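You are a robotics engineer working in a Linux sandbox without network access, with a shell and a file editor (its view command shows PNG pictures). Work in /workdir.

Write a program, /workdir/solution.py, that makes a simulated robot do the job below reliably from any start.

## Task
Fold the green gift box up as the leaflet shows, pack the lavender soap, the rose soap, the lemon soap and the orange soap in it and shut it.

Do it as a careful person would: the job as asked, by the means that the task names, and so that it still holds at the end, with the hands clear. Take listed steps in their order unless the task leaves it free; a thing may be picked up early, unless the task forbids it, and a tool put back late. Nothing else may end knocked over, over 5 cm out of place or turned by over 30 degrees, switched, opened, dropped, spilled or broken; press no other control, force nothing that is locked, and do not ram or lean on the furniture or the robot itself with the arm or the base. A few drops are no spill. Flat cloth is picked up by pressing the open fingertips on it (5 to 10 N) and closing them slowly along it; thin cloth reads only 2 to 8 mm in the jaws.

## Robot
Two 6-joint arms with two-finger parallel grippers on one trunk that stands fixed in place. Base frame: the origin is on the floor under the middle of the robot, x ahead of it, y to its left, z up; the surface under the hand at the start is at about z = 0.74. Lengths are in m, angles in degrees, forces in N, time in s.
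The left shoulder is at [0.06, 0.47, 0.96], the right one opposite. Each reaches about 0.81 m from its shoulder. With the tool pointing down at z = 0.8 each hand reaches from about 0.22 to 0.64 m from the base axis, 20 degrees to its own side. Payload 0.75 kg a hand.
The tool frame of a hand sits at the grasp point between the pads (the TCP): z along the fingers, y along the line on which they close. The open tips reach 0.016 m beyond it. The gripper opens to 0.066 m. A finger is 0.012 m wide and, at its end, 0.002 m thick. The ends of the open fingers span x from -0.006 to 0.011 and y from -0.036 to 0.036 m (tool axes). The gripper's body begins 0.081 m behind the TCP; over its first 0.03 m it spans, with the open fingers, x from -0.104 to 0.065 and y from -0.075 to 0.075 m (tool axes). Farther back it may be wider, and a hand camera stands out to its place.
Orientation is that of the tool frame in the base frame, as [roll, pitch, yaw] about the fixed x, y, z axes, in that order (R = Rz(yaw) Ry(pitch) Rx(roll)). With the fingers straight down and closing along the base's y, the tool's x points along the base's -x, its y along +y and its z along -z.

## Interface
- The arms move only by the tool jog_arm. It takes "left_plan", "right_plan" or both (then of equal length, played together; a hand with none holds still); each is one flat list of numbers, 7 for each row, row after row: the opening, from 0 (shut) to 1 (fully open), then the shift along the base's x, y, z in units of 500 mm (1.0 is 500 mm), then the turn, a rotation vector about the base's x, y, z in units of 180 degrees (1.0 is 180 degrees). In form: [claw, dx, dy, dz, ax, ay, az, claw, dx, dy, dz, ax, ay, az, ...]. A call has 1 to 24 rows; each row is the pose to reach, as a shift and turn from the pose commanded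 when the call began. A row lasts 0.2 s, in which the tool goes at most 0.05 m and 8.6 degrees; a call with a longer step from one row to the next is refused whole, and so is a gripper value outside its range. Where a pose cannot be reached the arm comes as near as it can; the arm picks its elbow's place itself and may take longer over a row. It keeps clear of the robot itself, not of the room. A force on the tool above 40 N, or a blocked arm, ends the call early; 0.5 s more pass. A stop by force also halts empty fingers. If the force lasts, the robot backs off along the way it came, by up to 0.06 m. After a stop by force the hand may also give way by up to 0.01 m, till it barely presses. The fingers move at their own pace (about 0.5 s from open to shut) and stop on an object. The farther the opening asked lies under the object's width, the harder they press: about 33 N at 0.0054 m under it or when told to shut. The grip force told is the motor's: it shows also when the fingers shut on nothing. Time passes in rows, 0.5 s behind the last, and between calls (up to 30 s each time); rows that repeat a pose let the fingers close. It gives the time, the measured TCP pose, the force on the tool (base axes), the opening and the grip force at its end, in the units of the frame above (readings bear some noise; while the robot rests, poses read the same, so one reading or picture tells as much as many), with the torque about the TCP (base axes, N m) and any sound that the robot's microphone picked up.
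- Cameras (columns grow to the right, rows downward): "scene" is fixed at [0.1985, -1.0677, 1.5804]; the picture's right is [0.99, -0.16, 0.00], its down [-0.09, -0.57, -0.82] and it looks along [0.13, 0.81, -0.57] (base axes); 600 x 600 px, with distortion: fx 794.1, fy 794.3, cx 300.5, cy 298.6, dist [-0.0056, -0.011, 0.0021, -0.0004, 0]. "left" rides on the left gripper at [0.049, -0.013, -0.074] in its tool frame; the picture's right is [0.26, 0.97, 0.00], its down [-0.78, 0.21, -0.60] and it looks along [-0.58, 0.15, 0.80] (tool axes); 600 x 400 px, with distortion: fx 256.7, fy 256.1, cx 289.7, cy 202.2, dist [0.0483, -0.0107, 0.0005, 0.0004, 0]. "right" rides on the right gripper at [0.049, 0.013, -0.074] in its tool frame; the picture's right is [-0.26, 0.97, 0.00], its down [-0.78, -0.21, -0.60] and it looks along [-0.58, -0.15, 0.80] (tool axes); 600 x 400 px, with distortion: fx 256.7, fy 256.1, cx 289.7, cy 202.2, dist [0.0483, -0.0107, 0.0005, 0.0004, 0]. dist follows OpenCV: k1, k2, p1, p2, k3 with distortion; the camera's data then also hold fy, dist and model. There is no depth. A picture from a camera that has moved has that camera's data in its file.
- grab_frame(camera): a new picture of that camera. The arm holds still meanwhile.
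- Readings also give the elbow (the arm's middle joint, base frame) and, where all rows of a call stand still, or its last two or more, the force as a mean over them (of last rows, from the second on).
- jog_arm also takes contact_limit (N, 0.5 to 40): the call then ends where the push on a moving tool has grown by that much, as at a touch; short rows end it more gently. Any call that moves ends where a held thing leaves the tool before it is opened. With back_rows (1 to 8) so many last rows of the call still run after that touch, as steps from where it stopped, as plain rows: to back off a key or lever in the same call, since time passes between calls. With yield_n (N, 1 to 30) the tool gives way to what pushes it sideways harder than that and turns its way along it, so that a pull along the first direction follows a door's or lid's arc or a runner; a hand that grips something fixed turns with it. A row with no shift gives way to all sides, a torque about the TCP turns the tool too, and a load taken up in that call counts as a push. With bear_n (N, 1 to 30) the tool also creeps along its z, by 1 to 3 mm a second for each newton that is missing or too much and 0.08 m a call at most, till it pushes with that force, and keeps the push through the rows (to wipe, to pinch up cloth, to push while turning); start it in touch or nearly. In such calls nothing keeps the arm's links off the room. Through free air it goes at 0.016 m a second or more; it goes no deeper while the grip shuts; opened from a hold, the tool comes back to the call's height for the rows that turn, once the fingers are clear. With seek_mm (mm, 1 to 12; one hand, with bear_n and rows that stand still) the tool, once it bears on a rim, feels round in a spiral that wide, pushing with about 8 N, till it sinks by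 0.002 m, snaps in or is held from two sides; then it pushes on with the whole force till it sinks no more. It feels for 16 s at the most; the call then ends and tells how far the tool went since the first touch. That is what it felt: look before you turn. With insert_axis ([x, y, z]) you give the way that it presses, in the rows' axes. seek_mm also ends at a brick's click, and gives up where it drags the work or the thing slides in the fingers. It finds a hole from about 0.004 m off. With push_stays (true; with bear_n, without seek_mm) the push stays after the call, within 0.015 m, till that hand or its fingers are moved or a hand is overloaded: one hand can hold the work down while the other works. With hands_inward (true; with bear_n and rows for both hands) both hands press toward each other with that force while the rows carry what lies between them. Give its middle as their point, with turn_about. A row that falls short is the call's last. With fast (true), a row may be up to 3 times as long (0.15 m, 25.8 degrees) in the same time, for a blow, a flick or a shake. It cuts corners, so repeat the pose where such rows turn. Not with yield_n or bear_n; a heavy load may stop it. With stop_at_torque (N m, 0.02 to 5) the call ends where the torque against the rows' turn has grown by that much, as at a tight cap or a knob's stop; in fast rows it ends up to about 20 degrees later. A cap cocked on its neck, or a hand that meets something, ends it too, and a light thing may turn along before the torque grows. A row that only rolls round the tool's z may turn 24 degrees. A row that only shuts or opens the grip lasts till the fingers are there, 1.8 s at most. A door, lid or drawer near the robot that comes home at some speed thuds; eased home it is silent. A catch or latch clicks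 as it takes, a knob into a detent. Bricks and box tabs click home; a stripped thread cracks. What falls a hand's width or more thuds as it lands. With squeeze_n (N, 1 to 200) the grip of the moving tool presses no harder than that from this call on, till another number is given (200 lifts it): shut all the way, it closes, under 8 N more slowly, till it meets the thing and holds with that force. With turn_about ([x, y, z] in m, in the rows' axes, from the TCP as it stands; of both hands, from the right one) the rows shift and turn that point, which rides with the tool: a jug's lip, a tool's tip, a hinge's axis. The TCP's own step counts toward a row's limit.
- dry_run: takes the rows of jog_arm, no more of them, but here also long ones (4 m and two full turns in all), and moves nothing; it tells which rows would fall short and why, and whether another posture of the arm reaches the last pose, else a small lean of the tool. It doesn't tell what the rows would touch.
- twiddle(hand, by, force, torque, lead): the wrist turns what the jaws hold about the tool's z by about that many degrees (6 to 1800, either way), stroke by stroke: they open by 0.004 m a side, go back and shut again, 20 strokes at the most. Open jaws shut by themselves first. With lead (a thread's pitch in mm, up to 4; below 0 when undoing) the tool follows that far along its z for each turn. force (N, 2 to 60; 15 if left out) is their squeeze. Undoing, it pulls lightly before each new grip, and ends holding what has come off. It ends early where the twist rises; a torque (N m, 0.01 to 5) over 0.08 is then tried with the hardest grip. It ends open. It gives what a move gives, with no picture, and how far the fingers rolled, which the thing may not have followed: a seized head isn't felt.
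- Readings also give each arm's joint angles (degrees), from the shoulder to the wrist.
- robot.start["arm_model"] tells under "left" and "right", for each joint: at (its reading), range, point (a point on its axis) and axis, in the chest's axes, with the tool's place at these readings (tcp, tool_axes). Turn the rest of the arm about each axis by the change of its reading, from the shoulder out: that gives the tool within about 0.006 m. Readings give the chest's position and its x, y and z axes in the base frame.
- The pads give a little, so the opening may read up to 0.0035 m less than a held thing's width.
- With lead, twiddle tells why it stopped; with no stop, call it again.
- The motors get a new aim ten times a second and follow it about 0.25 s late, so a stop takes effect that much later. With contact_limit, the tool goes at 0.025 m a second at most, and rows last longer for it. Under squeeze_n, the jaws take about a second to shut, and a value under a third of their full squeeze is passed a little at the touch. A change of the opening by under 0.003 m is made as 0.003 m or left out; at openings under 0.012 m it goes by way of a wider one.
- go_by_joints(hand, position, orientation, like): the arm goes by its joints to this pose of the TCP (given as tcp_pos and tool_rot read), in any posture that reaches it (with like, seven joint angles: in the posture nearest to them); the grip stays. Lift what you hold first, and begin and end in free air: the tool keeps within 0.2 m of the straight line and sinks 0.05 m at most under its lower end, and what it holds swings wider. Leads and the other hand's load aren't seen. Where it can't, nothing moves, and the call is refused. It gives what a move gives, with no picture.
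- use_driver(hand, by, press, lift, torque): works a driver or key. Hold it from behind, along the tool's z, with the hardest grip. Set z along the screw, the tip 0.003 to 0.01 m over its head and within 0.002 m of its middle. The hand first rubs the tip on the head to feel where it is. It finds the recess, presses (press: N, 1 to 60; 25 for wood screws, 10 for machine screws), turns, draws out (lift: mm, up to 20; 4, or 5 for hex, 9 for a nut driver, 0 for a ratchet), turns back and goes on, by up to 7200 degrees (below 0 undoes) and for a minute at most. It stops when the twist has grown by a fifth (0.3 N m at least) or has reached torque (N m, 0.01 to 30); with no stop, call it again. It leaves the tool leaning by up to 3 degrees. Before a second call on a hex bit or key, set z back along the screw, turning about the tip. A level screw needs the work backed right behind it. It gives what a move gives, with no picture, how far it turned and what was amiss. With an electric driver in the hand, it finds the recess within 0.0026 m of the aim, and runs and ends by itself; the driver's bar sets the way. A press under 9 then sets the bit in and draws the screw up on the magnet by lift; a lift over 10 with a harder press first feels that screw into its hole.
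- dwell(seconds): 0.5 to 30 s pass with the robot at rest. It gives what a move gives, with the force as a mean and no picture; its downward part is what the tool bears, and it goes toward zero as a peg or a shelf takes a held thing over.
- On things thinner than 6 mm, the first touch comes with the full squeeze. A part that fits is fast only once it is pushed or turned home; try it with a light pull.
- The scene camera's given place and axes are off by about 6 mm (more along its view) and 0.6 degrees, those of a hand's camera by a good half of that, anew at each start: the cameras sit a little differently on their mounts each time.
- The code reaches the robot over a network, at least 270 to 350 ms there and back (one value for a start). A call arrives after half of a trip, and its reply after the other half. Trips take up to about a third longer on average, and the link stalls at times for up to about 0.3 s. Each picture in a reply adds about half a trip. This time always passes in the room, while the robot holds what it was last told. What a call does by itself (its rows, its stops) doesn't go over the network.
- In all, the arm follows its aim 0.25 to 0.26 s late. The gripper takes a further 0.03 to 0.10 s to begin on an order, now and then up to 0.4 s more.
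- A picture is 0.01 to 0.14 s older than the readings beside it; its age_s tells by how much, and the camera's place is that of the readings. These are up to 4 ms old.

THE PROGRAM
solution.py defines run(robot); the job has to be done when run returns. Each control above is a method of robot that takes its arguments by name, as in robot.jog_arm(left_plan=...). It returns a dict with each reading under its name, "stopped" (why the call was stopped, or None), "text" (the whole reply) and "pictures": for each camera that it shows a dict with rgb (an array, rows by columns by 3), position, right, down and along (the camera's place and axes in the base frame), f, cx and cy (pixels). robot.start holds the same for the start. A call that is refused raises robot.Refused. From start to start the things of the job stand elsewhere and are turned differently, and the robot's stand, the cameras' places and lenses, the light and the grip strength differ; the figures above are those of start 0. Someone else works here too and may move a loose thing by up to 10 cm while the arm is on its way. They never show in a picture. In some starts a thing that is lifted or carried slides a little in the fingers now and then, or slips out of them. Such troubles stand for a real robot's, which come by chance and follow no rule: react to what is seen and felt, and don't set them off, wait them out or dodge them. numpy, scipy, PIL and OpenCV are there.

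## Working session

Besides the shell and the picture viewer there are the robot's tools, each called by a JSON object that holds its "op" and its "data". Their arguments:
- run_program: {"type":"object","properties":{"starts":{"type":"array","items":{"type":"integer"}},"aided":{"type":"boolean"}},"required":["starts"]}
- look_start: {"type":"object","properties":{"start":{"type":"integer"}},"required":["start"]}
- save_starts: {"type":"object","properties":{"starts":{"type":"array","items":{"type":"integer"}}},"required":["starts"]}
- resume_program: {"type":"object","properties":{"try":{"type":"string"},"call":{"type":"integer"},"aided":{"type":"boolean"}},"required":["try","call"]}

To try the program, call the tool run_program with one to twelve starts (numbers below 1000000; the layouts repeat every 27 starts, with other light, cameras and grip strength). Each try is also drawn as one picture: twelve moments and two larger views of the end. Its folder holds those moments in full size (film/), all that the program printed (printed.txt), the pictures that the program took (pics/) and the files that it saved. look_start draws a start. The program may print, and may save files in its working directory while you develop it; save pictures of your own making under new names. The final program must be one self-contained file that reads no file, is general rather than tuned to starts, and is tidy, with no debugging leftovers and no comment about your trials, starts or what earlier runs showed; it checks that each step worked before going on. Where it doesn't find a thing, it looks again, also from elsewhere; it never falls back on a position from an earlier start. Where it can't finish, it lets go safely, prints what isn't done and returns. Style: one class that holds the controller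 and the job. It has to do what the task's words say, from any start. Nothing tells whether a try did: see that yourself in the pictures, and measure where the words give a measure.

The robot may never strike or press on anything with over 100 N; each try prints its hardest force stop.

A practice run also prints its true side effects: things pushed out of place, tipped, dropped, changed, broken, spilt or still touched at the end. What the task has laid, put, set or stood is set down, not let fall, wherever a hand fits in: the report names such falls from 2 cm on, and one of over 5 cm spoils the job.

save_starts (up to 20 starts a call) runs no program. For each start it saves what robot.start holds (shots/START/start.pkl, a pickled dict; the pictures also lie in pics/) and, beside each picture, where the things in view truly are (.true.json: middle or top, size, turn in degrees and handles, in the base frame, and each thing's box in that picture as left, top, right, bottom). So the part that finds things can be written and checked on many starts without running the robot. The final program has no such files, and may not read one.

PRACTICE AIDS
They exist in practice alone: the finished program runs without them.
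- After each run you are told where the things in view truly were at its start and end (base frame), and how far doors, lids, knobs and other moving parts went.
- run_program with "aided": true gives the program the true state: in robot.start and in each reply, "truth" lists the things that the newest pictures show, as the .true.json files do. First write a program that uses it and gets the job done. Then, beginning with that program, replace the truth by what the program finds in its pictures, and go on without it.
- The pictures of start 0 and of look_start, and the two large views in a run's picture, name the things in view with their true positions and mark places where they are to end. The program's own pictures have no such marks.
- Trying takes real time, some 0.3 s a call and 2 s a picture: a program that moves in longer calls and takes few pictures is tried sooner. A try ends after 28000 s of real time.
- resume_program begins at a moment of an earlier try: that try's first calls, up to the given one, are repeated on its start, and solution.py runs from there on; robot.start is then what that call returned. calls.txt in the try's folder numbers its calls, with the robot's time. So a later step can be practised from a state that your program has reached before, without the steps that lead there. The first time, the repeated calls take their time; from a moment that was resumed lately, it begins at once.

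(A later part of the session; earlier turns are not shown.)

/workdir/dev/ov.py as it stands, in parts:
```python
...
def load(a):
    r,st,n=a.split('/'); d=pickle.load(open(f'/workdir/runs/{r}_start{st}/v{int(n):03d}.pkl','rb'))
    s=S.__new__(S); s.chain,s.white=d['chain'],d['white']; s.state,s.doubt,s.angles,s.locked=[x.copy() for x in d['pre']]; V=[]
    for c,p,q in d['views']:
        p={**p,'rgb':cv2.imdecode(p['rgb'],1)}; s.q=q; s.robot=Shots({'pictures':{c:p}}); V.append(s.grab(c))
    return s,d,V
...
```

```bash
cd /workdir; cat src/d_hands.py
```

```text
    # ---------------------------------------------------------------- the hands at the table

    def place(self, point, heading, side=0, back=0, opening=0, finger=0):
        """The pose that puts the end of a finger on a point, with the hand leaning sideways and back."""
        frame = yawed(heading) @ DOWN @ rot([np.radians(side), 0, 0]) @ rot([0, -np.radians(back), 0])
        return point + 4.5 * abs(sin(back)) * UP - frame @ [3.5, finger * opening / 2, 16], frame, opening

    def pose(self, point, heading, *lean, **grip):
        """The same in the box's frame."""
        return self.place(self.world(point), self.box[2] + heading, *lean, **grip)

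    def natural(self, hand, point):
        """A pose for the shut fingertips that leans toward the hand's shoulder as far as the reach asks."""
        way = (point - SHOULDER[hand])[:2]
        return self.place(point, bearing(way), 0, np.degrees(np.arcsin(np.clip((np.linalg.norm(way) - 558) / 216, sin(10), 0.7))))

    def shifted(self, pose, height):
        return (pose[0] + height * UP, *pose[1:])

    def above(self, hand, pose, height=110):
        """The way up from where a hand is and over to above a pose."""
        return [self.shifted(end, max(TABLE + height - end[0][2], 0)) for end in (self.target(hand), pose)]

    def lookout(self, hand, spots=LOOKOUTS[0]):
        x, y, height, heading = spots[hand]
        return self.place(np.array([x, y, TABLE + height]), heading, 0, -10, OPEN)

    def rest(self, spots=LOOKOUTS[0]):
        self.move({hand: self.above(hand, self.lookout(hand, spots), 130) for hand in HANDS}, 40, HANDS)

    def survey(self, guesses=(), soaps=()):
        """Looks down on the table, also from elsewhere, until the box and the soaps asked for are found."""
        found = False
        for spots in LOOKOUTS:
            self.rest(spots)
            views = [self.grab(hand) for hand in HANDS]
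            if not found:
                found = self.box.any() and self.explain(views, guesses, 12, 0.06)
            if not found:
                self.search(views)
                found = self.explain(views, guesses, 20, 0.1 if spots is LOOKOUTS[0] else 0.2)
            if any(name not in self.soaps for name in soaps):
                views.insert(0, self.grab("scene"))
            self.views = views + self.views[:4]
            for view in views:
                self.soaps.update(self.soaps_in(view))
            self.note(survey=found)
            if found and all(name in self.soaps for name in soaps):
                return
        raise RuntimeError("a soap is not to be seen" if found else "the box is not to be seen")

    def recover(self):
        """Puts down or lets go of what the hands hold, and takes them clear."""
        def attempt(action, *arguments, **options):
            try:
                action(*arguments, **options)
            except RuntimeError as trouble:
                print(f"While letting go: {trouble}")
        if self.carried is not None and self.width("right") > 12:
            attempt(self.put_down, self.carried, 74)
        self.carried, self.secured = None, False
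        for hand in HANDS:
            tcp, frame, opening = self.tool(hand)
            opening = max(opening, min(self.width(hand) + 10, OPEN)) if self.width(hand) > 1.5 else opening
            attempt(self.go, hand, (tcp, frame, opening), force=np.zeros(3), squeeze_n=200)
            attempt(self.go, hand, (tcp - 45 * frame[:, 2], frame, opening))
        for hand in HANDS:
            attempt(self.go, hand, self.above(hand, self.target(hand), 170)[0], pace=20)
        for hand in HANDS:
            attempt(self.anchor, hand, self.lookout(hand))

    def bear(self, force, *hands):
        self.move({}, forces=dict.fromkeys(hands, -force * UP))

    def press(self, poses, force, height=3):
        """Sets fingertips down on something of a known height, and presses on it."""
        self.move({hand: self.above(hand, pose) + [self.shifted(pose, 25)] for hand, pose in poses.items()}, 30, poses)
        self.move({hand: [pose] for hand, pose in poses.items()}, 7)
        self.bear(force, *poses)
        for hand in poses:
            self.feel(hand, height)

    def release(self, *hands):
        poses = {hand: self.tool(hand) for hand in hands}
        self.move({hand: [pose] for hand, pose in poses.items()}, forces=dict.fromkeys(hands, np.zeros(3)))
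        self.move({hand: [self.shifted(pose, by) for by in (3, 12, 40)] for hand, pose in poses.items()}, 10)

    def hold(self, hand, spot, lean, force=20):
        """Pins the box under a hand's shut fingertips."""
        self.press({hand: self.pose((*spot, 3), *lean)}, force)

    def draw(self, hand, goal):
        """Draws the box to a place under the fingertips that pin it."""
        force, start, shift, (tcp, frame, _) = self.force[hand], self.tip(hand)[:2], goal - self.box[:2], self.target(hand)
        self.go(hand, (tcp + [*shift, 0], frame, 0), force=np.array([*(3 * shift / np.linalg.norm(shift)), -10]))
        self.move({}, forces={hand: force})
        self.box[:2] += self.tip(hand)[:2] - start

    def slide(self, goal, spots):
        """Slides the box to a pose under fingertips pressed on the given spots."""
        self.press({hand: self.natural(hand, self.world((*spot, 3))) for hand, spot in spots.items()}, 8)
        count = int(np.abs((goal - self.box) * [1, 1, 3]).max() / 12) + 1
        boxes = np.linspace(self.box, goal, count + 1)[1:]
        self.move({hand: [self.natural(hand, self.world((*spot, 3), box)) for box in boxes] for hand, spot in spots.items()})
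        self.note("slid", "left")
        self.box[:] = goal
        self.release(*spots)

    def bring(self, goal, slack):
        """Clears the room round a pose, and slides the box to within some slack of it."""
        spots = (160, -150) if self.angles["front wall"] < 10 else (200, -25)
        for _ in range(5):
            self.clear_room()
            miss = goal - self.box
            if (np.abs(miss) < slack).all():
                return
            unturned = np.array([goal[0] if abs(miss[2]) < 15 else min(goal[0], self.box[0]), goal[1], self.box[2]])
            if np.linalg.norm(unturned - self.box) > 70 or abs(miss[2]) < slack[2]:
                self.slide(unturned, {"left": (0, 25)})
            else:
                self.slide(goal + 0.2 * miss * UP, {hand: (np.clip(300 - self.world((0, v, 0))[0], 0, 65), v) for hand, v in zip(HANDS, spots)})
            self.survey()
        raise RuntimeError("the box does not slide into place")

    # ---------------------------------------------------------------- the soaps

    def on_soap(self, soap, height, opening=0):
        """The pose whose fingertips are on either side of a soap, at a height."""
        return self.place(np.array([*soap[:2], TABLE + height]), soap[2], opening=opening)

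    def footprint(self, soap, fingers=False):
        points = [(u, v, 0) for u in range(-30, 31, 12) for v in (-20, -7, 7, 20)] + fingers * [(0, 38, 0), (0, -38, 0)]
        return self.world(points, soap)

    def in_reach(self, soap):
        return self.reaches("right", self.on_soap(soap, 6))

    def is_aside(self, soap):
        return self.footprint(soap)[:, 1].max() < -300 and self.in_reach(soap)

    def free_spot(self, name):
        """A bare place for a soap, clear of the folding and of the other soaps."""
        others = [soap for other, soap in self.soaps.items() if other != name]
        for yaw, y, x in itertools.product((0, 45, -45, 90), (-350, -365, -335, -380, -395), range(300, 620, 10)):
            spot = np.array([x, y, yaw], float)
            room = self.footprint(spot, True)
            gaps = [min(cdist(room, self.footprint(soap)).min(), cdist(room[:-2], self.footprint(soap, True)).min()) for soap in others]
            if (min(gaps, default=99) > 16 and self.is_aside(spot)
                    and np.mean(sum(self.sample(view, view["bare"], room) for view in self.views) > 0) > 0.95):
                return spot
        raise RuntimeError(f"there is no room for the {name} soap")

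    def approach(self, name):
        """Looks at a soap from near by, wherever it now is. One that lies too far off is drawn nearer under a fingertip."""
        for _ in range(7):
            if name not in self.soaps:
                self.survey(soaps=[name])
            thought = self.soaps.pop(name)
            hand = "right" if np.linalg.norm((thought - SHOULDER["right"])[:2]) < 715 else "left"
            if np.linalg.norm(self.target(OTHER[hand])[0][:2] - thought[:2]) < 300:
                self.rest({hand: LOOKOUTS[0][hand], OTHER[hand]: (320, SHOULDER[OTHER[hand]][1] * 0.7, 210, 0)})
            way = (thought - SHOULDER[hand])[:2]
            beyond = way * max(1 - 585 / np.linalg.norm(way), 0)
            hover = self.on_soap((*(thought[:2] - beyond), bearing(way) if np.linalg.norm(beyond) > 6 else thought[2]), 80, OPEN)
            self.go(hand, *self.above(hand, hover, 96), pace=40, free=True)
            self.soaps.update(self.soaps_in(self.grab(hand)))
            self.note(soap=name)
            soap = self.soaps.get(name)
            if soap is None or np.linalg.norm(soap[:2] - thought[:2]) > 20:
                continue
            if hand == "right" and self.in_reach(soap):
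                soap[2] = thought[2] + (soap[2] - thought[2] + 90) % 180 - 90
                return
            shift = (0, -110) if hand == "left" else -way * (1 - 560 / np.linalg.norm(way))
            poses = [self.natural(hand, np.array([*point, TABLE + 18])) for point in np.linspace(soap[:2], soap[:2] + shift, 6)]
            self.press({hand: poses[0]}, 5, 18)
            self.go(hand, *poses[1:], pace=12)
            self.release(hand)
            soap[:2] += shift
        raise RuntimeError(f"the {name} soap cannot be got at")

    def pick_up(self, name):
        soap = self.soaps.pop(name)
        self.go("right", self.on_soap(soap, 40, 62), pace=25, free=True)
        self.go("right", self.on_soap(soap, 6, 62), pace=12)
        self.go("right", self.on_soap(soap, 6), squeeze_n=15)
        self.note(("soap", round(self.width("right"), 1)), "right")
        if not 34 < self.width("right") < 46:
            raise RuntimeError(f"the {name} soap is not between the fingers")
        self.carried = soap
        self.go("right", self.on_soap(soap, 40), pace=15)

    def put_down(self, spot, height, floor=0):
        """Carries the soap over to a spot at a height, sets it down and lets go."""
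        self.go("right", *self.above("right", self.on_soap(spot, height), height + 16), pace=30)
        if self.width("right") < 12:
            raise RuntimeError("the soap has slipped out")
        self.go("right", self.on_soap(spot, floor + 5), pace=10)
        self.go("right", self.on_soap(spot, floor + 5, 47), squeeze_n=200)
        self.carried = None
        self.go("right", self.on_soap(spot, 30, 47), self.on_soap(spot, 85, 47), pace=15)

    def clear_room(self):
        """Lays aside the soaps that are in the way of the folding."""
        for _ in range(10):
            names = [name for name, soap in self.soaps.items() if not self.is_aside(soap)]
            if not names:
                return
            name = min(names, key=lambda name: self.soaps[name][1])
            self.approach(name)
            if not self.is_aside(self.soaps[name]):
                spot = self.free_spot(name)
                self.pick_up(name)
                self.put_down(spot, 40)
                self.soaps[name] = spot
            if all(map(self.is_aside, self.soaps.values())):
                self.survey(soaps=SOAPS)
        raise RuntimeError("the soaps do not stay aside")

    def pack(self, name):
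        """Puts a soap in its place in the box, and looks that it lies there."""
        self.approach(name)
        self.pick_up(name)
        self.go("right", self.pose((0, -170, 45), 0), self.pose((0, -125, 80), 0), pace=30)
        self.look("right", moved=4)
        self.put_down(np.array([*self.world((*SOAPS[name][1], 0))[:2], self.box[2]]), 74, 3)
        self.go("right", self.pose((15, -10, 125), 0, 0, -10, OPEN), pace=25, free=True)
        self.soaps.update(self.soaps_in(self.grab("right"), 3))
        self.note(soap=name)

    def is_packed(self, name):
        return name in self.soaps and (np.abs(self.local(self.footprint(self.soaps[name]))[:, :2]) < (88, 76)).all()
```

```bash
cd /workdir; cat src/e_fold.py
```

```text
    # ---------------------------------------------------------------- the tray

    def beside(self, name, hand, heading, back, shift=0):
        """For work at a crease: poses of the outer fingertip by its distance out from the crease, its height and its
        lean away from it; and where that fingertip is in the same terms."""
        hinge, way = (np.array(vector, float) for vector in PANELS[name][1:3])
        hinge, outer = hinge + shift * way, np.sign(way @ [-sin(heading), cos(heading)])

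        def pose(out, z, lean, opening=OPEN, finger=1):
            return self.pose((*(hinge + out * way), z), heading, outer * lean, back, opening=opening, finger=finger * outer)

        def where(finger=1):
            tip = self.local(self.tip(hand, finger * outer))
            return np.array([(tip[:2] - hinge) @ way, tip[2] - 4.5 * abs(sin(back))])
        return pose, where

    def pry(self, name, width, lifter, pose, where, force, height):
        """Drags the free edge of a flat panel up by friction, so far that its crease keeps it off the table."""
        holder = OTHER[lifter]
        for _ in range(4):
            self.go(lifter, *self.above(lifter, pose(width + 10, 50, 6), 50), pose(width + 10, 50, 6), pace=30, free=True)
            self.look(lifter)
            out = yawed(self.box[2]) @ [*PANELS[name][2], 0]
            self.go(lifter, pose(width + 8, 8, 6), pace=12, free=True)
            self.go(lifter, pose(width + 5, 0, 6), pose(width, 0, 6), pace=4, force=-2 * UP)
            self.move({}, forces={lifter: -3 * UP - force * out, holder: -20 * UP + 0.5 * force * out})
            self.note("preload", lifter, where)
            edge, top = where(), 0
            if abs(edge[0] - width) < 12:
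                self.box[:2] += (edge[0] + 3 - width) * out[:2]
                for z in np.arange(1, 14) * height / 5:
                    angle = np.degrees(np.arcsin(min(z, top + height / 4) / width))
                    along, across = cos(angle) * out + sin(angle) * UP, cos(angle) * UP - sin(angle) * out
                    self.go(lifter, pose(width * cos(angle) - 3, z, 6 + angle / 4), pace=4, force=90 / width * across - force * along)
                    self.note(round(z), lifter, where)
                    tip = where() - [0, min(edge[1], 2)]
                    if np.linalg.norm(tip) < 0.85 * width - 3:
                        break
                    top = tip[1]
                    if top > height:
                        break
            self.move({lifter: [pose(width + 12, max(where()[1], top) + 6, 14)]}, 10, forces={lifter: 0 * UP, holder: -20 * UP})
            if top > 0.82 * height:
                return
        raise RuntimeError(f"the {name} does not come off the table")

    def fold_side(self, side):
        """Lifts a side off the table and folds it well over, while the other hand pins the base."""
        name, width, lifter, holder = side + " side", 48.5, OTHER[side], side
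        heading, back, lean = (-90, 22, (-12, -19, 21)) if side == "right" else (90, 20, (42, 0, -21))
        self.bring(*(((355, 30, 8), (10, 12, 4)) if side == "right" else ((380, 25, 8), (45, 30, 7))))
        hinge, way = (np.array(vector, float) for vector in PANELS[name][1:3])
        pose, where = self.beside(name, lifter, heading, back)
        self.hold(holder, hinge - 103 * way, lean)
        if side == "left":
            self.draw(holder, (405, 20))
        if self.angles[name] < 10:
            self.pry(name, width, lifter, pose, where, 16, 0.4 * width)
        else:
            self.go(lifter, *self.above(lifter, pose(width + 12, 30, 14)), pose(width + 12, 30, 14), pace=25)
        self.go(lifter, pose(width + 9, 8, 14), pose(width + 6, -2, 14), pose(width - 11, -2, 16), pace=6)
        self.note("under", lifter, where)
        low = [(width - 22, 3, 17), (width - 30, 9, 20), (width - 38, 14, 23), (3, 20, 26), (-6, 22, 29)]
        self.move({lifter: [pose(*step) for step in low]}, 6, forces={holder: yawed(self.box[2]) @ [*(4 * way), -20]})
        self.note("up", lifter, where)
        arc = [pose(30 * cos(angle), 1.5 + 30 * sin(angle), min(36, angle / 4), 100 - angle / 3) for angle in (120, 136, 152, 168)]
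        self.move({lifter: arc}, 6, forces={holder: -18 * UP})
        self.note("arc", lifter, where)
        self.wait(20)
        self.go(lifter, *arc[-2::-1], pose(0, 35, 26), pose(22, width - 5, 20), pose(25, width + 30, 14), pace=10)
        self.look(lifter, [{name: angle} for angle in (85, 45, 10)])
        if side == "left":
            self.draw(holder, (390, 10))
        self.release(holder)
        self.survey()

    def fold_ears(self, end):
        """Turns the two front or back ears in, pushing low down so that the sides stay upright."""
        hand, way, radius, most = ("right", -1, 46, 135) if end == "front" else ("left", 1, 43, 140)
        self.bring((390, 10, 8), (18, 20, 8))
        self.hold(OTHER[hand], (0, -100 * way), (0, -25 * way, 0), 15)
        for side, sign in (("right", 1), ("left", -1)):
            def push(angle, z=None):
                share = np.clip(angle / 150, 0, 1)
                point = (sign * (89 - radius * sin(angle)), way * (73.2 + radius * cos(angle)), z or np.interp(angle, (75, 150), (15, 9)))
                return self.pose(point, -90 * way, sign * way * (8 - 23 * share), 18 + 8 * share, opening=OPEN - 56 * share, finger=sign * way)
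            name = f"{side} {end} ear"
            if self.angles[name] > 72:
                continue
            self.go(hand, *self.above(hand, push(-35, 80), 90), pace=30, free=True)
            self.look(hand, moved=4)
            self.go(hand, push(-35, 60), push(-35), pace=15, free=True)
            self.go(hand, *map(push, np.linspace(-15, most, 12)))
            self.note("in", hand)
            self.wait(10)
            self.go(hand, *map(push, (120, 100, 80, 55)), push(50, 80), pace=10)
            self.angles[name] = 85
            if end == "back":
                nudge = ((112, 80), (112, 32), (83, 32), (105, 32), (105, 80))
                self.go(hand, *(self.pose((sign * u, 55, z), -90, sign * 12, 18, opening=OPEN, finger=sign) for u, z in nudge), pace=15)
        self.release(OTHER[hand])
        self.look(hand, self.ear_guesses(end), 4)
        self.survey()

    def ear_guesses(self, end):
        return [{f"left {end} ear": left, f"right {end} ear": right} for left in (85, 15) for right in (85, 15)]

    def over_front(self, turn):
        """The pose in which the inner fingertip has rolled the inner wall so far over the upright front wall."""
        lean, ahead = np.interp(turn, (90, 135, 180), (35, 22, 0)), 4 * min(turn / 90, 1)
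        out = -6.75 * sin(turn / 2) - 35 * sin(turn) + 1.5 * cos(turn)
        z = 49.75 + 6.75 * cos(turn / 2) + 35 * cos(turn) + 1.5 * sin(turn)
        gap = 55 if turn < 100 else (np.interp(turn, (140, 180), (10, 2)) - out) / cos(lean)
        return self.beside("front wall", "right", 0, 0)[0](out - ahead, z - ahead * sin(turn) * 2, lean, gap, -1)

    def up_front(self):
        """The way on which the inner fingertip pushes the creased front wall upright."""
        pose, _ = self.beside("front wall", "right", 0, 0)
        return [pose(72, 53, 35, 55, -1)] + [pose(84 * cos(angle), 84 * sin(angle), 35, 55, -1) for angle in (50, 65, 80)]

    def raise_front(self):
        """Lifts the front wall off the table, and creases it and its top against the ears."""
        pose, where = self.beside("front wall", "right", 0, 0)
        self.bring((392, 10, 8), (18, 20, 8))
        self.hold("left", (-5, 35), (0, 38, 0))
        self.pry("inner wall", 70, "right", *self.beside("inner wall", "right", 0, 0, -23.5), 14, 43)
        self.go("right", pose(116, 25, 48), pose(114, 8, 48), pose(110, -1, 48), pace=12)
        under = ((85, -1, 49), (72, 0, 50), (58, 0, 50), (42, 2, 50), (37, 13, 48), (32, 22, 45), (25, 30, 40), (13, 37, 30), (0, 39, 22), (-10, 40, 20))
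        for step in under:
            self.go("right", pose(*step))
            self.note(step, "right", where)
        self.go("right", pose(20, 45, 30), pose(55, 55, 30), pose(75, 80, 30), pose(80, 110, 35), pose(80, 95, 35, 55, -1), pace=14)
        self.go("right", pose(80, 50, 35, 55, -1), *self.up_front()[1:], *map(self.over_front, (5, 30, 55, 75)))
        self.note("creased", "right", lambda: where(-1))
        self.wait(5)
        self.go("right", *map(self.over_front, (55, 30)), pose(20, 90, 35, 55, -1), pose(70, 90, 35, 55, -1), pace=12)
        self.release("left")
        self.survey(FRONT_GUESSES[1:])

    def tuck_front(self):
        """Rolls the inner wall down over the ears, while the left hand keeps the sides upright, until the tabs are home."""
        def astride(z, opening):
            frame = self.pose((0, 0, 0), -90, 0, 58)[1]
            return self.world((0, 73.2, z)) - frame @ [19, 0, -34], frame, opening

        def work(*poses, down=0, **options):
            try:
                self.go("right", *poses, pace=6, force=-down * UP, **options)
            except RuntimeError as trouble:
                if "left the tool" not in str(trouble):
                    raise
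            self.note((round(self.width("right"), 1), self.reading["right_gripper_force"]), "right", lambda: where(-1))
        (pose, where), (pinch, _) = self.beside("front wall", "right", 0, 0), self.beside("front wall", "right", 0, 10)
        self.bring((395, 12, 8), (22, 25, 9))
        self.move({"left": self.above("left", astride(80, OPEN)) + [astride(80, OPEN)],
                   "right": self.above("right", pose(75, 100, 35, 55, -1))}, 25, HANDS)
        self.look("right", moved=4)
        self.look("left", moved=1)
        self.go("left", astride(52, OPEN), pace=6)
        self.bear(12, "left")
        self.go("left", astride(48, 48), pace=6)
        self.note("closed", "left")
        self.go("right", *self.up_front(), *map(self.over_front, (5, 30, 55, 75, 95, 115, 130)))
        self.note("rolled", "right", lambda: where(-1))
        self.go("right", pose(-36, 14, 20, 46, -1), pose(-28, 7, 15, 34, -1), pace=6)
        self.note("low", "right", lambda: where(-1))
        work(pinch(-28, 6, 0, 36, -1), pinch(-28, 6, -15, 42, -1))
        work(pinch(-9, 11, -15, 0, 0))
        work(pinch(-4, 13, 0, 0, 0))
        work(pinch(-4, 14, 0, 0, 0), down=4, squeeze_n=11)
        work(pinch(-4, 4, 0, 0, 0), down=13)
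        work(pinch(-4, 8, 0, 30, 0), pinch(-4, 80, 0, 30, 0), squeeze_n=200)
        self.release("left")
        self.survey(FRONT_GUESSES[:2])
        if self.angles["front wall"] > 80:
            frame = self.pose((0, 0, 0), 90, 0, 60)[1]
            down = self.world((0, -71, 52)) - frame @ [13, 0, -8], frame, 0
            self.go("right", *self.above("right", down), self.shifted(down, 20), pace=25, free=True)
            self.go("right", down, pace=6)
            self.bear(14, "right")
            self.note("pressed", "right")
            self.release("right")
            self.survey(FRONT_GUESSES[:2])

    def is_tray(self):
        """Whether the front wall stays up by itself; if so, the tray's creases are square for good."""
        if self.angles["front wall"] > 82 and self.angles["inner wall"] > 70:
            self.locked = {*FRONT_GUESSES[0], *(f"{side} {part}" for side in HANDS for part in ("side", "front ear"))}
            self.angles.update(dict.fromkeys(self.locked, 90))
        return bool(self.locked)

    # ---------------------------------------------------------------- the lid

    def on_front(self, z, back, opening=0):
        return self.pose((0, -72.5, z), 0, 0, back, opening=opening)

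    def grasp(self, hand, back):
        """Takes the tray by its front wall."""
        self.go(hand, *self.above(hand, self.on_front(75, back, OPEN), 90), pace=30, free=True)
        self.look(hand)
        self.go(hand, self.on_front(60, back, 40), self.on_front(22, back, 40), pace=12, free=True)
        self.go(hand, self.on_front(22, back))
        self.note(("grip", round(self.width(hand), 1)), hand)
        if not 4 < self.width(hand) < 14:
            raise RuntimeError("the front wall is not between the fingers")

    def let_go(self, hand):
        tcp, frame, _ = self.tool(hand)
        self.go(hand, (tcp, frame, 0), force=0 * UP)
        self.go(hand, (tcp, frame, 40))
        self.go(hand, (tcp + 50 * UP, frame, 40), pace=15)
        self.secured = False

    def secure(self, goal):
        """Slides the tray to a pose by its front wall with the right hand, which keeps it pressed to the table there."""
        if not self.secured:
            if not self.reaches("right", self.on_front(22, 10)):
                self.hold("left", (0, 0), (0, 15, 12), 12)
                self.draw("left", (370, 30))
                self.release("left")
            self.go("left", *self.above("left", self.pose((0, 230, 215), 0, 35, 0, 45), 215), pace=30, free=True)
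            self.grasp("right", 10)
            self.secured = True
        else:
            self.go("left", self.pose((0, 230, 235), 0, 30, 0, 45), pace=30, free=True)
        way = []
        for self.box[:] in np.linspace(self.box, goal, 5)[1:]:
            way.append(self.on_front(22, 10))
        self.go("right", *way, pace=15, force=0 * UP)
        self.bear(8, "right")

    def raise_back(self):
        """Folds the back wall by rolling the tray over onto it and back, while the lid lies on the table."""
        def rolled(angle):
            (tcp, frame, _), hinge = self.on_front(22, 0), self.world((0, 76.5, 1.5))
            turn = rot(-np.radians(angle) * yawed(self.box[2])[:, 0])
            return hinge + turn @ (tcp - hinge), turn @ frame, 0
        if self.angles["back wall"] < 10:
            self.bring((395, 60, 8), (25, 70, 9))
        if np.linalg.norm(self.box[:2] - (400, 105)) > 12:
            self.hold("left", (0, 15), (0, 12, 0), 12)
            self.draw("left", (400, 105))
            self.release("left")
        self.grasp("left", 0)
        self.go("left", *map(rolled, np.linspace(10, 92, 9)), pace=15)
        self.bear(6, "left")
        self.wait(15)
        self.note("held", "left")
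        self.go("left", *map(rolled, range(80, -1, -10)), pace=15, force=0 * UP)
        self.go("left", self.on_front(22, 0, 40))
        self.go("left", self.on_front(70, 0, 40), pace=15)
        self.go("left", self.pose((-90, -60, 215), 0, opening=OPEN), pace=30)
        self.survey(BACK_GUESSES)

    def on_panel(self, name, point, into, opening, angles):
        """The pose that puts the fingertips at a point of a panel, one on each face, pointing along a direction in it."""
        frame, shift = folded({**self.angles, **angles})[name]
        axes = yawed(self.box[2]) @ frame @ np.c_[np.cross(-UP, into), -UP, into]
        return self.world(frame @ point + shift) - axes @ [3.5, 0, 16], axes, opening

    def pinch(self, name, grip, clear):
        """Takes a flap of the lid between the left hand's fingers."""
        self.go("left", grip(min(self.angles[name], 80), 45, clear), pace=25, free=True)
        self.look("left", moved=2)
        self.go("left", grip(self.angles[name], 45, 40), grip(self.angles[name], 45), pace=10)
        self.go("left", grip(self.angles[name], 0))
        self.note(("grip", round(self.width("left"), 1)), "left")
        if not 0.8 < self.width("left") < 8:
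            raise RuntimeError(f"the {name} is not between the fingers")

    def fold_wing(self, side):
        """Pinches a wing of the lid and rolls it nearly flat onto the lid, so that it springs back to a right angle."""
        name, sign = side + " lid wing", 1 if side == "right" else -1
        into = np.array([-sign * sin(35), -cos(35), 0])

        def grip(angle, opening, back=0):
            wall = self.angles["back wall"] + np.interp(angle, (95, 150), (2, 15))
            return self.on_panel(name, [sign * 110, 234, 0] - back * into, into, opening, {name: angle, "back wall": wall})
        self.secure((320, 40, 15) if side == "right" else (305, 50, -33))
        if side == "left":
            self.go("left", self.pose((-60, 250, 200), 0, 35, 0, 45), pace=30, free=True)
        self.pinch(name, grip, 50)
        self.go("left", *(grip(angle, 0) for angle in np.linspace(self.angles[name], 160, 9)[1:]), pace=15)
        self.note(("rolled", round(self.width("left"), 1)), "left")
        self.wait(20)
        self.go("left", *(grip(angle, 0) for angle in (140, 120, 102)), pace=15)
        self.go("left", grip(102, 24))
        self.go("left", grip(100, 24, 50), pace=12)
        self.go("left", grip(80, OPEN, 70), pace=20, free=True)
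        self.look("left", [{name: angle} for angle in (92, 50, 5)], 2)

    def fold_flap(self):
        """Pinches the lid's flap and creases it."""
        name, into = "lid flap", np.array([0, -1.0, 0])

        def grip(angle, opening, back=0):
            wall = self.angles["back wall"] - np.interp(angle, (60, 100), (0, 8))
            return self.on_panel(name, [0, 283 + back, 0], into, opening, {name: angle, "back wall": wall})
        self.secure((360, -35, 8))
        self.pinch(name, grip, 55)
        self.go("left", *(grip(angle, 0) for angle in np.linspace(self.angles[name], 100, 6)[1:]), pace=15)
        self.note("rolled", "left")
        self.go("left", grip(80, 0), grip(55, 0), pace=15)
        self.go("left", grip(55, 30))
        self.go("left", grip(55, 30, 45), grip(20, OPEN, 70), pace=15)
        self.look("left", [{name: 50}, {name: 5}], 2)
        self.let_go("right")

    def on_lid(self, wall, lid, along, height=-1.5):
        frame, shift = folded({"back wall": wall, "lid": lid})["lid"]
        return frame @ [0, 124.75 + along, height] + shift

    def shut(self):
        """The left hand brings the back wall up and the lid over; the right one tucks the flap in and presses the lid down."""
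        def push(wall, lid, along, lean=45):
            return self.pose(self.on_lid(wall, lid, along, -3.5), 0, lean, opening=60, finger=-1)

        def stop(v, z):
            return self.pose((0, v, z), 90, 0, 45)

        def cup(lid, flap, lift=0):
            upper = self.on_lid(90, lid, 112, -1.5 - lift)
            lower = self.on_lid(90, lid, 143 + 22 * cos(flap) + 1.5 * sin(flap), 22 * sin(flap) - 1.5 * cos(flap) - lift)
            gap = (upper - lower)[1:]
            return self.pose(upper, 0, -bearing(gap), opening=np.linalg.norm(gap), finger=1)
        rest = self.angles["back wall"]
        self.move({"right": self.above("right", stop(-95, 60), 80) + [stop(-95, 20)],
                   "left": self.above("left", push(rest, 0, 240, 50), 215) + [push(rest, 0, 240, 50), push(rest - 12, 0, 190, 60)]}, 25, HANDS)
        self.move({"right": [stop(-81, 18)], "left": [push(rest - 10, 0, 118, 62)]}, 12)
        for step in ((60, 2, 112, 55), (80, 4, 100), (88, 4, 42), (90, 20, 42), (90, 40, 42), (90, 52, 42), (90, 62, 42)):
            self.go("left", push(*step), pace=10)
            self.note(step, "left", lambda: self.local(self.tip("left", -1))[1:])
        self.angles.update({"back wall": 90, "lid": 58})
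        self.go("right", stop(-130, 40), stop(-150, 150), cup(55, 45, 25), pace=25, free=True)
        self.snap("scene", "right")
        for step in ((62, 45), (69, 50), (70, 80), (70, 112), (76, 110), (80, 105)):
            self.go("right", cup(*step), pace=6)
            self.note(step, "right", lambda: self.local(self.tip("right", -1))[1:])
        for lid, lean, opening in ((80, 0, 60), (85, 15, 50), (90, 15, 50)):
            self.go("right", self.pose(self.on_lid(90, lid, 120), 0, lean, opening=opening, finger=1), pace=6)
            self.note(lid, "right", lambda: self.local(self.tip("right", 1))[1:])
        for force in range(2, 13, 2):
            if self.local(self.tip("right", 1))[2] > 50:
                self.bear(force, "right")
                self.note(force, "right", lambda: self.local(self.tip("right", 1))[1:])
        self.wait(15)
        tcp, frame, _ = self.tool("left")
        self.go("left", (tcp - 40 * frame[:, 2], frame, 60), pace=10)
        self.release("right")
        self.survey(LID_GUESSES)
```

```bash
cd /workdir; cat src/f_job.py src/z_aid.py dev/build.sh dev/lib.py dev/s.sh dev/last.sh dev/ov.py dev/p1.py
```

```text
    # ---------------------------------------------------------------- the job

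    def begin(self):
        for hand in HANDS:
            self.anchor(hand, self.lookout(hand))
        self.survey(soaps=SOAPS)

    def steps(self):
        """The job: for each step what it is, how it is done, what shows that it is done, and what it may have left."""
        def least(angle, *names):
            return lambda: min(self.angles[name] for name in names) > angle

        def anywhere(name):
            return [{name: angle} for angle in (85, 45, 5)]
        yield "find the box and the soaps", self.begin, lambda: self.box.any() and len(self.soaps) == len(SOAPS), ()
        for side in HANDS[::-1]:
            yield f"fold the {side} side up", partial(self.fold_side, side), least(73, side + " side"), anywhere(side + " side")
        for end in ("front", "back"):
            yield f"turn the {end} ears in", partial(self.fold_ears, end), least(72, *self.ear_guesses(end)[0]), self.ear_guesses(end)
        yield "fold the front wall up", self.raise_front, least(35, "front wall"), FRONT_GUESSES[1:]
        yield "fold the inner wall down", self.tuck_front, self.is_tray, FRONT_GUESSES
        yield "fold the back wall up", self.raise_back, least(28, "back wall"), BACK_GUESSES
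        for side in HANDS[::-1]:
            yield f"fold the lid's {side} wing", partial(self.fold_wing, side), least(86, side + " lid wing"), anywhere(side + " lid wing")
        yield "fold the lid's flap", self.fold_flap, least(38, "lid flap"), anywhere("lid flap")
        for name in SOAPS:
            yield f"pack the {name} soap", partial(self.pack, name), partial(self.is_packed, name), ()
        yield "shut the lid", self.shut, least(80, "back wall", "lid"), LID_GUESSES

    def achieve(self, what, step, done, guesses):
        """Does a step, and again where it did not work; tells whether it is done."""
        for _ in range(4):
            try:
                step()
            except RuntimeError as trouble:
                print(f"Trying to {what}: {trouble}")
                self.recover()
                try:
                    self.survey(guesses)
                except RuntimeError as lost:
                    print(f"Looking again: {lost}")
                    continue
            if done():
                return True
        return False

    def work(self):
        steps = list(self.steps())
        for count, step in enumerate(steps):
            if not self.achieve(*step):
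                self.recover()
                print("Not done: " + "; ".join(what for what, *_ in steps[count:]))
                return
        print("The box is folded, packed and shut.")


def run(robot):
    GiftBoxPacker(robot).work()


import json,builtins,pickle,glob,os,time,traceback
def print(*a): builtins.print(*a,file=open('log.txt','a')) if not os.environ.get('FAKE') else builtins.print(*a)
np.set_printoptions(precision=0,suppress=True,linewidth=200)
def short(n): return ''.join(w[0] for w in n.split())
def vec(v): return ','.join('%d'%round(x) for x in v)
class Aid(GiftBoxPacker):
    kept=0; tang={}; noted={}; tsoap={}; pics=[]
    def truth(s):
        for t in s.reading.get('truth',[]):
            if t['name'].endswith('soap') and 'centre' in t and 'goal' not in t['name']: s.tsoap={**s.tsoap,t['name'][:-5]:t}
        T={t['name'][15:]:t for t in s.reading.get('truth',[]) if 'gift' in t['name']}
        s.tang=ang={**s.tang,**{k:t['now'] for k,t in T.items() if 'now' in t}}
        F=folded(ang); A=[];B=[]
        for k,t in T.items():
            if 'pivot' in t and k in('front wall','back wall','left side','right side','lid','lid flap','inner wall'):
                R,sh=F[k]; A.append((R@[*PANELS[k][1],0]+sh)[:2]); B.append(np.array(t['pivot'][:2])*1000)
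        if '' in T: A.append([0,0]); B.append(np.array(T['']['centre'][:2])*1000)
        if len(A)<3: return s.box,ang,None
        A=np.array(A)@[1,1j]; B=np.array(B)@[1,1j]; r=np.sum((B-B.mean())*np.conj(A-A.mean())); r/=abs(r); c=B.mean()-r*A.mean()
        return np.array([c.real,c.imag,np.degrees(np.angle(r))]),ang,T.get('',{}).get('tilt')
    def explain(s,views,guesses,moved,limit):
        pre=(s.state.copy(),s.doubt.copy(),dict(s.angles),set(s.locked))
        ok=GiftBoxPacker.explain(s,views,guesses,moved,limit); s.kept+=1
        if 'truth' in s.reading: s.reading={**s.reading,'truth':s.robot.last.get('truth',s.reading['truth'])}
        box,ang,tilt=s.truth(); st,_,an=s.fits[int(np.argmin(s.mis))]
        pickle.dump(dict(views=[(v['camera'],{**v['picture'],'rgb':cv2.imencode('.png',v['picture']['rgb'])[1]},v['joints']) for v in views],args=(guesses,moved,limit),pre=pre,white=s.white,chain=s.chain,truth=(box,ang,tilt)),open('v%03d.pkl'%s.kept,'wb'))
        print('LOOK' if ok else 'BAD',s.kept,''.join(v['camera'][0] for v in views),vec(st[BOX]),'err',vec(st[BOX]-box),'mis','/'.join('%.2f'%m for m in s.mis).replace('0.','.'),' '.join(f'{short(k)}={an.get(k,0):.0f}/{ang.get(k,0):.0f}' for k in PANELS if k not in s.locked and max(abs(an.get(k,0)),abs(ang.get(k,0)))>3),'tilt %s'%tilt if tilt else '')
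        return ok
    def sinfo(s,k):
        t=s.tsoap.get(k); p=s.soaps.get(k)
        if p is None: return k[:3]+' unseen'+(' true %s'%vec([*np.array(t['centre'])*1000,t['yaw'],t['tilt']]) if t else '')
        return k[:3]+' '+vec(p)+('(%s)'%vec([*(p[:2]-np.array(t['centre'][:2])*1000),(p[2]-t['yaw']+90)%180-90]) if t else '')
    def note(s,tag=None,h=None,finger=0,misfits=None,fits=None,survey=None,soap=None):
        if misfits: s.mis,s.fits=misfits,fits; return
        if os.environ.get('FAKE'): return
        if 'truth' in s.reading: s.reading={**s.reading,'truth':s.robot.last.get('truth',s.reading['truth'])}
        box,ang,tilt=s.truth()
        if soap: print('   soap',s.sinfo(soap)); return
        if survey is not None:
            o=' '.join(s.sinfo(k) for k in SOAPS)
            if s.stage<2 or s.stage>10: print('   soaps',o)
            return
        ch={k:v for k,v in ang.items() if abs(v-s.noted.get(k,0))>1.9}; s.noted={**s.noted,**ch}
        g=s.target(h)[0]; p=s.tool(h)[0]; o=[h[0].upper(),vec(finger()) if finger else vec((s.tip(h)-[*box[:2],TABLE])@yawed(box[2])),'lag',vec((p-g)@yawed(box[2]))]
        F=[np.linalg.norm(s.reading[k+'_wrist_force']) for k in HANDS]
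        if max(F)>33: o+=['F',vec(F)]
        print('  ',str(tag).replace(' ',''),*o,'d',vec(np.r_[(box[:2]-s.box[:2])@yawed(box[2])[:2,:2],box[2]-s.box[2]]),' '.join(f'{short(k)}={v:.0f}' for k,v in ch.items()),'tilt %s'%tilt if tilt else '')
    def recover(s):
        print('RECOVER t',s.reading['time_s'],'|'.join(l.split(', line ')[1].split('\n')[0].replace(', in ',':') for l in traceback.format_tb(__import__('sys').exc_info()[2])[1:5])); s.snap(); GiftBoxPacker.recover(s)
    def snap(s,*cams):
        for c in cams or ('scene',): s.robot.grab_frame(camera=c)
class Ear:
    def __init__(s,r): s.r=r; s.last=s.start=r.start; s.Refused=r.Refused; s.seen=set()
    def __getattr__(s,n):
        def f(**k):
            s.last=r=getattr(s.r,n)(**k)
            odd={k:v for k,v in r.items() if not k.startswith(('left','right','chest','time','truth','text','pictures','stopped','taken','stops'))}
            if odd: print('      HEARD',n,str(odd)[:200])
            return r
        return f
def run(robot):
    robot=Ear(robot); t0=time.time()
    if robot.start['time_s']>0:
        for f in sorted(glob.glob('/workdir/runs/*/st_%.1f.pkl'%robot.start['time_s']))[::-1]:
            d=pickle.load(open(f,'rb'))
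            if np.abs(np.array(d['at'])-robot.start['left_joint angles']).max()<.3: break
        s=Aid.__new__(Aid); s.__dict__=d; s.robot=robot; s.reading=robot.start
    else:
        s=Aid(robot); s.stage=0
    for step in list(s.steps())[s.stage:LAST]:
        print('==',s.stage,step[0])
        try: ok=s.achieve(*step)
        except Exception: print(traceback.format_exc()[-900:]); break
        if not ok: print('FAILED',step[0]); break
        s.stage+=1; s.snap(); s.wait(.5); s.at=s.reading['left_joint angles']
        print('== saved',s.stage,'t',s.reading['time_s'],'real %d'%(time.time()-t0))
        pickle.dump({k:(v[:2] if k=='views' else v) for k,v in s.__dict__.items() if k not in('robot','reading')},open('st_%.1f.pkl'%s.reading['time_s'],'wb'))
    else: print('ALL DONE')
cd /workdir
if [ "$1" = final ]; then cat src/[a-y]_*.py | python3 dev/strip.py > solution.py; else (cat src/*.py; echo "LAST=${1:-99}") > solution.py; fi
python3 -m py_compile solution.py
import os,sys,types,json,pickle,glob
os.environ['FAKE']='1'
exec(''.join(open(f).read() for f in sorted(glob.glob('/workdir/src/[a-y]_*.py'))))
class Shots:
    Refused=KeyError
    def __init__(s,st): s.start=st
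    def grab_frame(s,camera): return s.start
def shot(n): return pickle.load(open(f'/workdir/shots/{n}/start.pkl','rb'))
def things(n):
    T={}
    for f in glob.glob(f'/workdir/shots/{n}/pics/*.true.json'):
        for t in json.load(open(f))['things']: T[t['name']]=t
    return T
# s.sh RUN [pattern] [cols]: key lines of all starts
cd /workdir; for d in runs/$1*; do echo "#### $d"; grep -E "${2:-^(BAD|Trying|RECOVER|FAILED|While|Looking|ALL|Traceback|== saved|.*Error|.*HEARD)}" $d/log.txt | cut -c1-${3:-170}; done
cd /workdir; d=${2:-$(ls -d runs/* | tail -1)}; echo $d; cut -c1-${1:-200} $d/log.txt; for t in $(grep '== saved' $d/log.txt | awk '{print $5}'); do grep " $(printf %.1f $t) s dwell" $d/calls.txt; done
"""overlay of saved looks: python3 dev/ov.py RUN_startN/n ... (red: truth with fitted offsets, yellow: fit, cyan: edges)"""
exec(open('/workdir/dev/lib.py').read())
from PIL import Image
np.set_printoptions(precision=1,suppress=True,linewidth=200)
class S(GiftBoxPacker):
    def note(s,misfits=None,fits=None,**k):
        if misfits: s.mis,s.fits=misfits,fits
    def joints(s,h): return s.q
def load(a):
    r,st,n=a.split('/'); d=pickle.load(open(f'/workdir/runs/{r}_start{st}/v{int(n):03d}.pkl','rb'))
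    s=S.__new__(S); s.chain,s.white=d['chain'],d['white']; s.state,s.doubt,s.angles,s.locked=[x.copy() for x in d['pre']]; V=[]
    for c,p,q in d['views']:
        p={**p,'rgb':cv2.imdecode(p['rgb'],1)}; s.q=q; s.robot=Shots({'pictures':{c:p}}); V.append(s.grab(c))
    return s,d,V
def draw(s,v,state,ang,truth):
    p=v['picture']; im=np.clip(p['rgb']*(220/np.percentile(p['rgb'],95)),0,255).astype(np.uint8)
    K=np.array([[p['f'],0,p['cx']],[0,p['fy'],p['cy']],[0,0,1]]); tr=state.copy(); tr[BOX]=truth[0]
    for px,col in ((s.lines(v,s.seen_from(v,tr,truth[1]),1)[2],(255,0,0)),(s.lines(v,s.seen_from(v,state,ang),1)[2],(255,255,0)),(v['cuts'],(255,0,255)),(v['edges'],(0,255,255))):
        if len(px):
            for x,y in cv2.projectPoints(np.c_[px/p['f'],np.ones(len(px))],np.zeros(3),np.zeros(3),K,np.array(p['dist'],float))[0][:,0]:
                if abs(x)<2e3 and abs(y)<2e3: cv2.circle(im,(int(round(x)),int(round(y))),1,col,-1)
    return im
if __name__=='__main__':
  T=[]
  for a in sys.argv[1:]:
    s,d,V=load(a); s.explain(V,*d['args']); st,_,an=s.fits[int(np.argmin(s.mis))]
    print(a,st[BOX]-d['truth'][0],np.round(s.mis,2).tolist(),st[3:15],' '.join(f"{k}={v:.0f}/{d['truth'][1].get(k,0):.0f}" for k,v in an.items() if abs(v)>3 and k not in s.locked))
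    T+=[draw(s,v,st,an,d['truth']) for v in V]
  T+=[0*T[0]]*(len(T)%2 if len(T)>1 else 0)
  Image.fromarray(np.vstack([np.hstack(T[i:i+2]) for i in range(0,len(T),2)])).save('/workdir/dev/v.png')
exec(open('dev/lib.py').read()); import time
np.set_printoptions(precision=1,suppress=True,linewidth=200)
TP=json.load(open('dev/true_pose.json')); R={'left':[],'right':[],'scene':[]}
class S(GiftBoxPacker):
    def note(s,soap=None,misfits=None,**k):
        if misfits: s.mis=min(misfits)
        if soap and np.abs(soap[4]).max()<12 and 30<soap[5]<65: s.c.append(soap)
for n in range(27):
    s=S(Shots(shot(n))); s.c=[]; V=[s.grab(c) for c in ('left','right','scene')]
    b=np.array(TP[str(n)] if isinstance(TP,dict) else TP[n],float); b[:2]*=1000
    t=time.time(); s.search(V); e=s.box-b; t1=time.time(); ok=s.explain(V[:2],(),20,.3); T=things(n); o=[]
    for v in V:
        for k,p in s.soaps_in(v).items():
            q=T.get(k+' soap')
            if not q: o.append((k,p)); continue
            d=np.r_[p[:2]-np.array(q['centre'][:2])*1000,(p[2]-q['yaw']+90)%180-90]; o.append(v['camera'][0]+k[:2]+':'+','.join('%d'%x for x in d))
    for c in s.c: R[c[0]].append([*c[4],c[5]])
    print(n,e,s.box-b,'%.2f'%s.mis,'%.1f %.1f'%(t1-t,time.time()-t1),*o)
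```

View /workdir/start0/pics/000_scene.png

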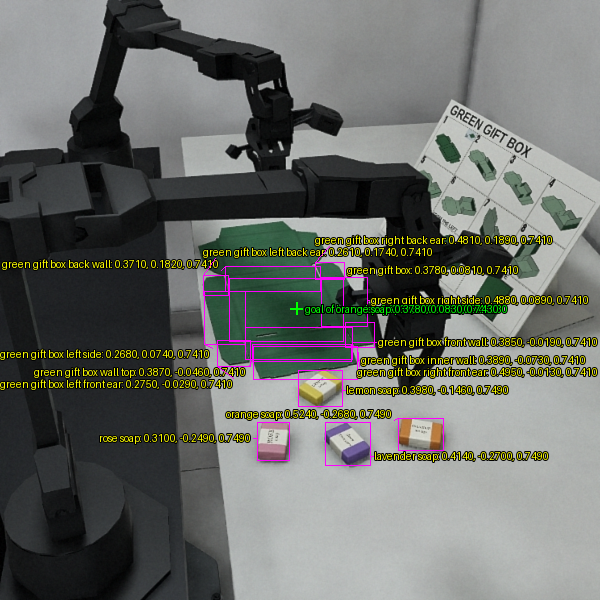

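```bash
cd /workdir; python3 - <<'E'
import pickle,numpy as np,cv2
from PIL import Image
T=[]
for n in (0,5,13):
    s=pickle.load(open(f'shots/{n}/start.pkl','rb'))
    T.append(np.hstack([s['pictures'][c]['rgb'] for c in('left','right')]))
Image.fromarray(np.vstack(T)).save('dev/v.png')
E
cat runs/054_start13/log.txt | cut -c1-180 | head -70
```

```text
== 0 find the box and the soaps
LOOK 1 lr 325,164,7 err -1,44,-2 mis .07  
   soaps lav 434,-190,85(-8,5,-2) ros 429,-121,4(-5,3,-1) lem unseen true 342,-164,749,74,0 ora 599,-79,-37(-7,-2,-2)
   soaps lav 442,-189,85(0,6,-2) ros 437,-118,4(3,6,-1) lem 341,-122,71(-1,42,-3) ora 596,-46,-36(-10,31,-1)
== saved 1 t 14.7 real 19
== 1 fold the right side up
   soap lav 438,-184,85(-4,11,-2)
   ('soap',39.2) R 62,-317,4 lag 0,2,-2 d -5,-43,2  
   soap lem 337,-155,72(-5,9,-2)
   ('soap',39.2) R -34,-273,4 lag -2,1,-2 d -5,-43,2  
   soap ros 428,-119,4(-6,5,-1)
   ('soap',39.2) R 63,-251,3 lag 0,2,-3 d -5,-43,2  
   soap ora 601,-72,-36(-5,5,-1)
   soap ora 515,-132,-37(-9,5,-2)
   ('soap',39.4) R 145,-279,1 lag -2,1,-5 d -6,-43,2  
BAD 2 lr 331,143,7 err 4,22,-2 mis .07  
LOOK 3 lr 330,154,6 err 4,33,-2 mis .07  
   soaps lav 298,-346,-1(-5,8,-2) ros 460,-350,0(-4,6,-2) lem 376,-349,0(-6,7,-1) ora 540,-350,0(-5,8,-1)
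   slid L 10,61,3 lag 5,5,0 d 10,-158,-3  
LOOK 4 lr 362,22,4 err 11,24,0 mis .05  
   soaps lav 320,-330,1(17,24,0) ros 460,-350,0(-4,6,-2) lem 399,-331,3(17,25,2) ora 540,-350,0(-5,8,-1)
LOOK 5 l 359,19,1 err 8,21,-2 mis .03  
   preload L 44,1 lag -4,4,2 d -15,-22,4  
   4 L 28,2 lag -16,1,0 d -13,-22,4  
LOOK 6 l 355,17,3 err 9,21,-2 mis .03  
   preload L 46,1 lag -2,4,1 d -12,-20,3  
   4 L 42,5 lag -3,5,2 d -17,-20,4 rs=7 
   8 L 40,1 lag -4,5,-6 d -19,-21,4 rs=0 
   12 L 38,8 lag -6,5,-2 d -19,-21,5 rs=10 
   16 L 38,5 lag -4,7,-10 d -20,-20,5 rs=6 
   19 L 36,9 lag -7,8,-9 d -21,-21,6 rs=12 
LOOK 7 l 347,12,7 err 9,19,-2 mis .03  
   preload L 49,1 lag 1,5,1 d -12,-17,2 rs=0 
   4 L 40,2 lag -4,7,-1 d -19,-15,3 rs=3 
   8 L 40,4 lag -4,7,-2 d -19,-15,3 rs=5 
   12 L 39,7 lag -4,7,-3 d -19,-15,3 rs=9 
   16 L 39,11 lag -4,6,-4 d -19,-15,3 rs=12 
   19 L 38,7 lag -4,7,-11 d -21,-15,3 rs=8 
   23 L 35,12 lag -7,8,-10 d -22,-15,4 rs=14 
LOOK 8 l 341,10,9 err 10,18,-2 mis .03  
   preload L 55,1 lag 6,6,1 d -13,-15,2 rs=0 
   4 L 42,0 lag -3,6,-3 d -22,-14,2  
   8 L 41,0 lag -3,6,-7 d -22,-14,2  
   12 L 40,0 lag -4,6,-11 d -23,-14,2  
   16 L 40,0 lag -4,7,-14 d -23,-13,2  
   19 L 38,0 lag -6,9,-18 d -23,-13,2  
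Trying to fold the right side up: the right side does not come off the table
RECOVER t 203.3 853:fold_side|840:pry
LOOK 9 lr 343,11,11 err 13,14,0 mis .03/.03/.03 rs=69/0 
   soaps lav 320,-341,2(17,13,1) ros 460,-350,0(-4,6,-2) lem 400,-343,1(18,13,0) ora 540,-350,0(-5,8,-1)
   slid L 16,38,4 lag -5,-1,0 d -6,2,0  
LOOK 10 lr 351,26,11 err 13,13,0 mis .03 rs=68/0 
   soaps lav 320,-341,1(17,13,0) ros 460,-350,0(-4,6,-2) lem 401,-343,2(19,13,1) ora 540,-350,0(-5,8,-1)
   under L 47,3 lag 9,0,4 d -12,-6,0  
   up L -6,21 lag 0,-2,-1 d -14,-6,1  
   arc L -29,7 lag 1,0,-1 d -14,-6,1  
LOOK 11 l 348,25,10 err 10,9,-2 mis .04/.04/.02  
LOOK 12 lr 351,26,12 err 13,11,0 mis .03  
   soaps lav 320,-342,1(17,12,0) ros 460,-350,0(-4,6,-2) lem 400,-344,1(18,12,0) ora 540,-350,0(-5,8,-1)
   slid L 15,171,4 lag -6,-3,0 d -9,-11,-3  
LOOK 13 lr 356,25,9 err 12,11,0 mis .03  
   soaps lav 318,-342,2(15,12,1) ros 460,-350,0(-4,6,-2) lem 398,-344,1(16,12,0) ora 540,-350,0(-5,8,-1)
LOOK 14 l 356,26,8 err 11,9,-2 mis .02  
   preload L 48,2 lag -1,3,2 d -12,-7,2  
   4 L 40,5 lag -5,4,2 d -20,-7,3 rs=5 
   8 L 40,2 lag -4,5,-5 d -20,-7,3 rs=1 
   12 L 38,9 lag -6,6,-1 d -20,-7,3 rs=11 
   16 L 38,9 lag -4,6,-6 d -21,-7,4  
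   19 L 37,13 lag -5,6,-6 d -21,-7,4 rs=14 
   23 L 37,12 lag -4,6,-10 d -21,-7,4  
```

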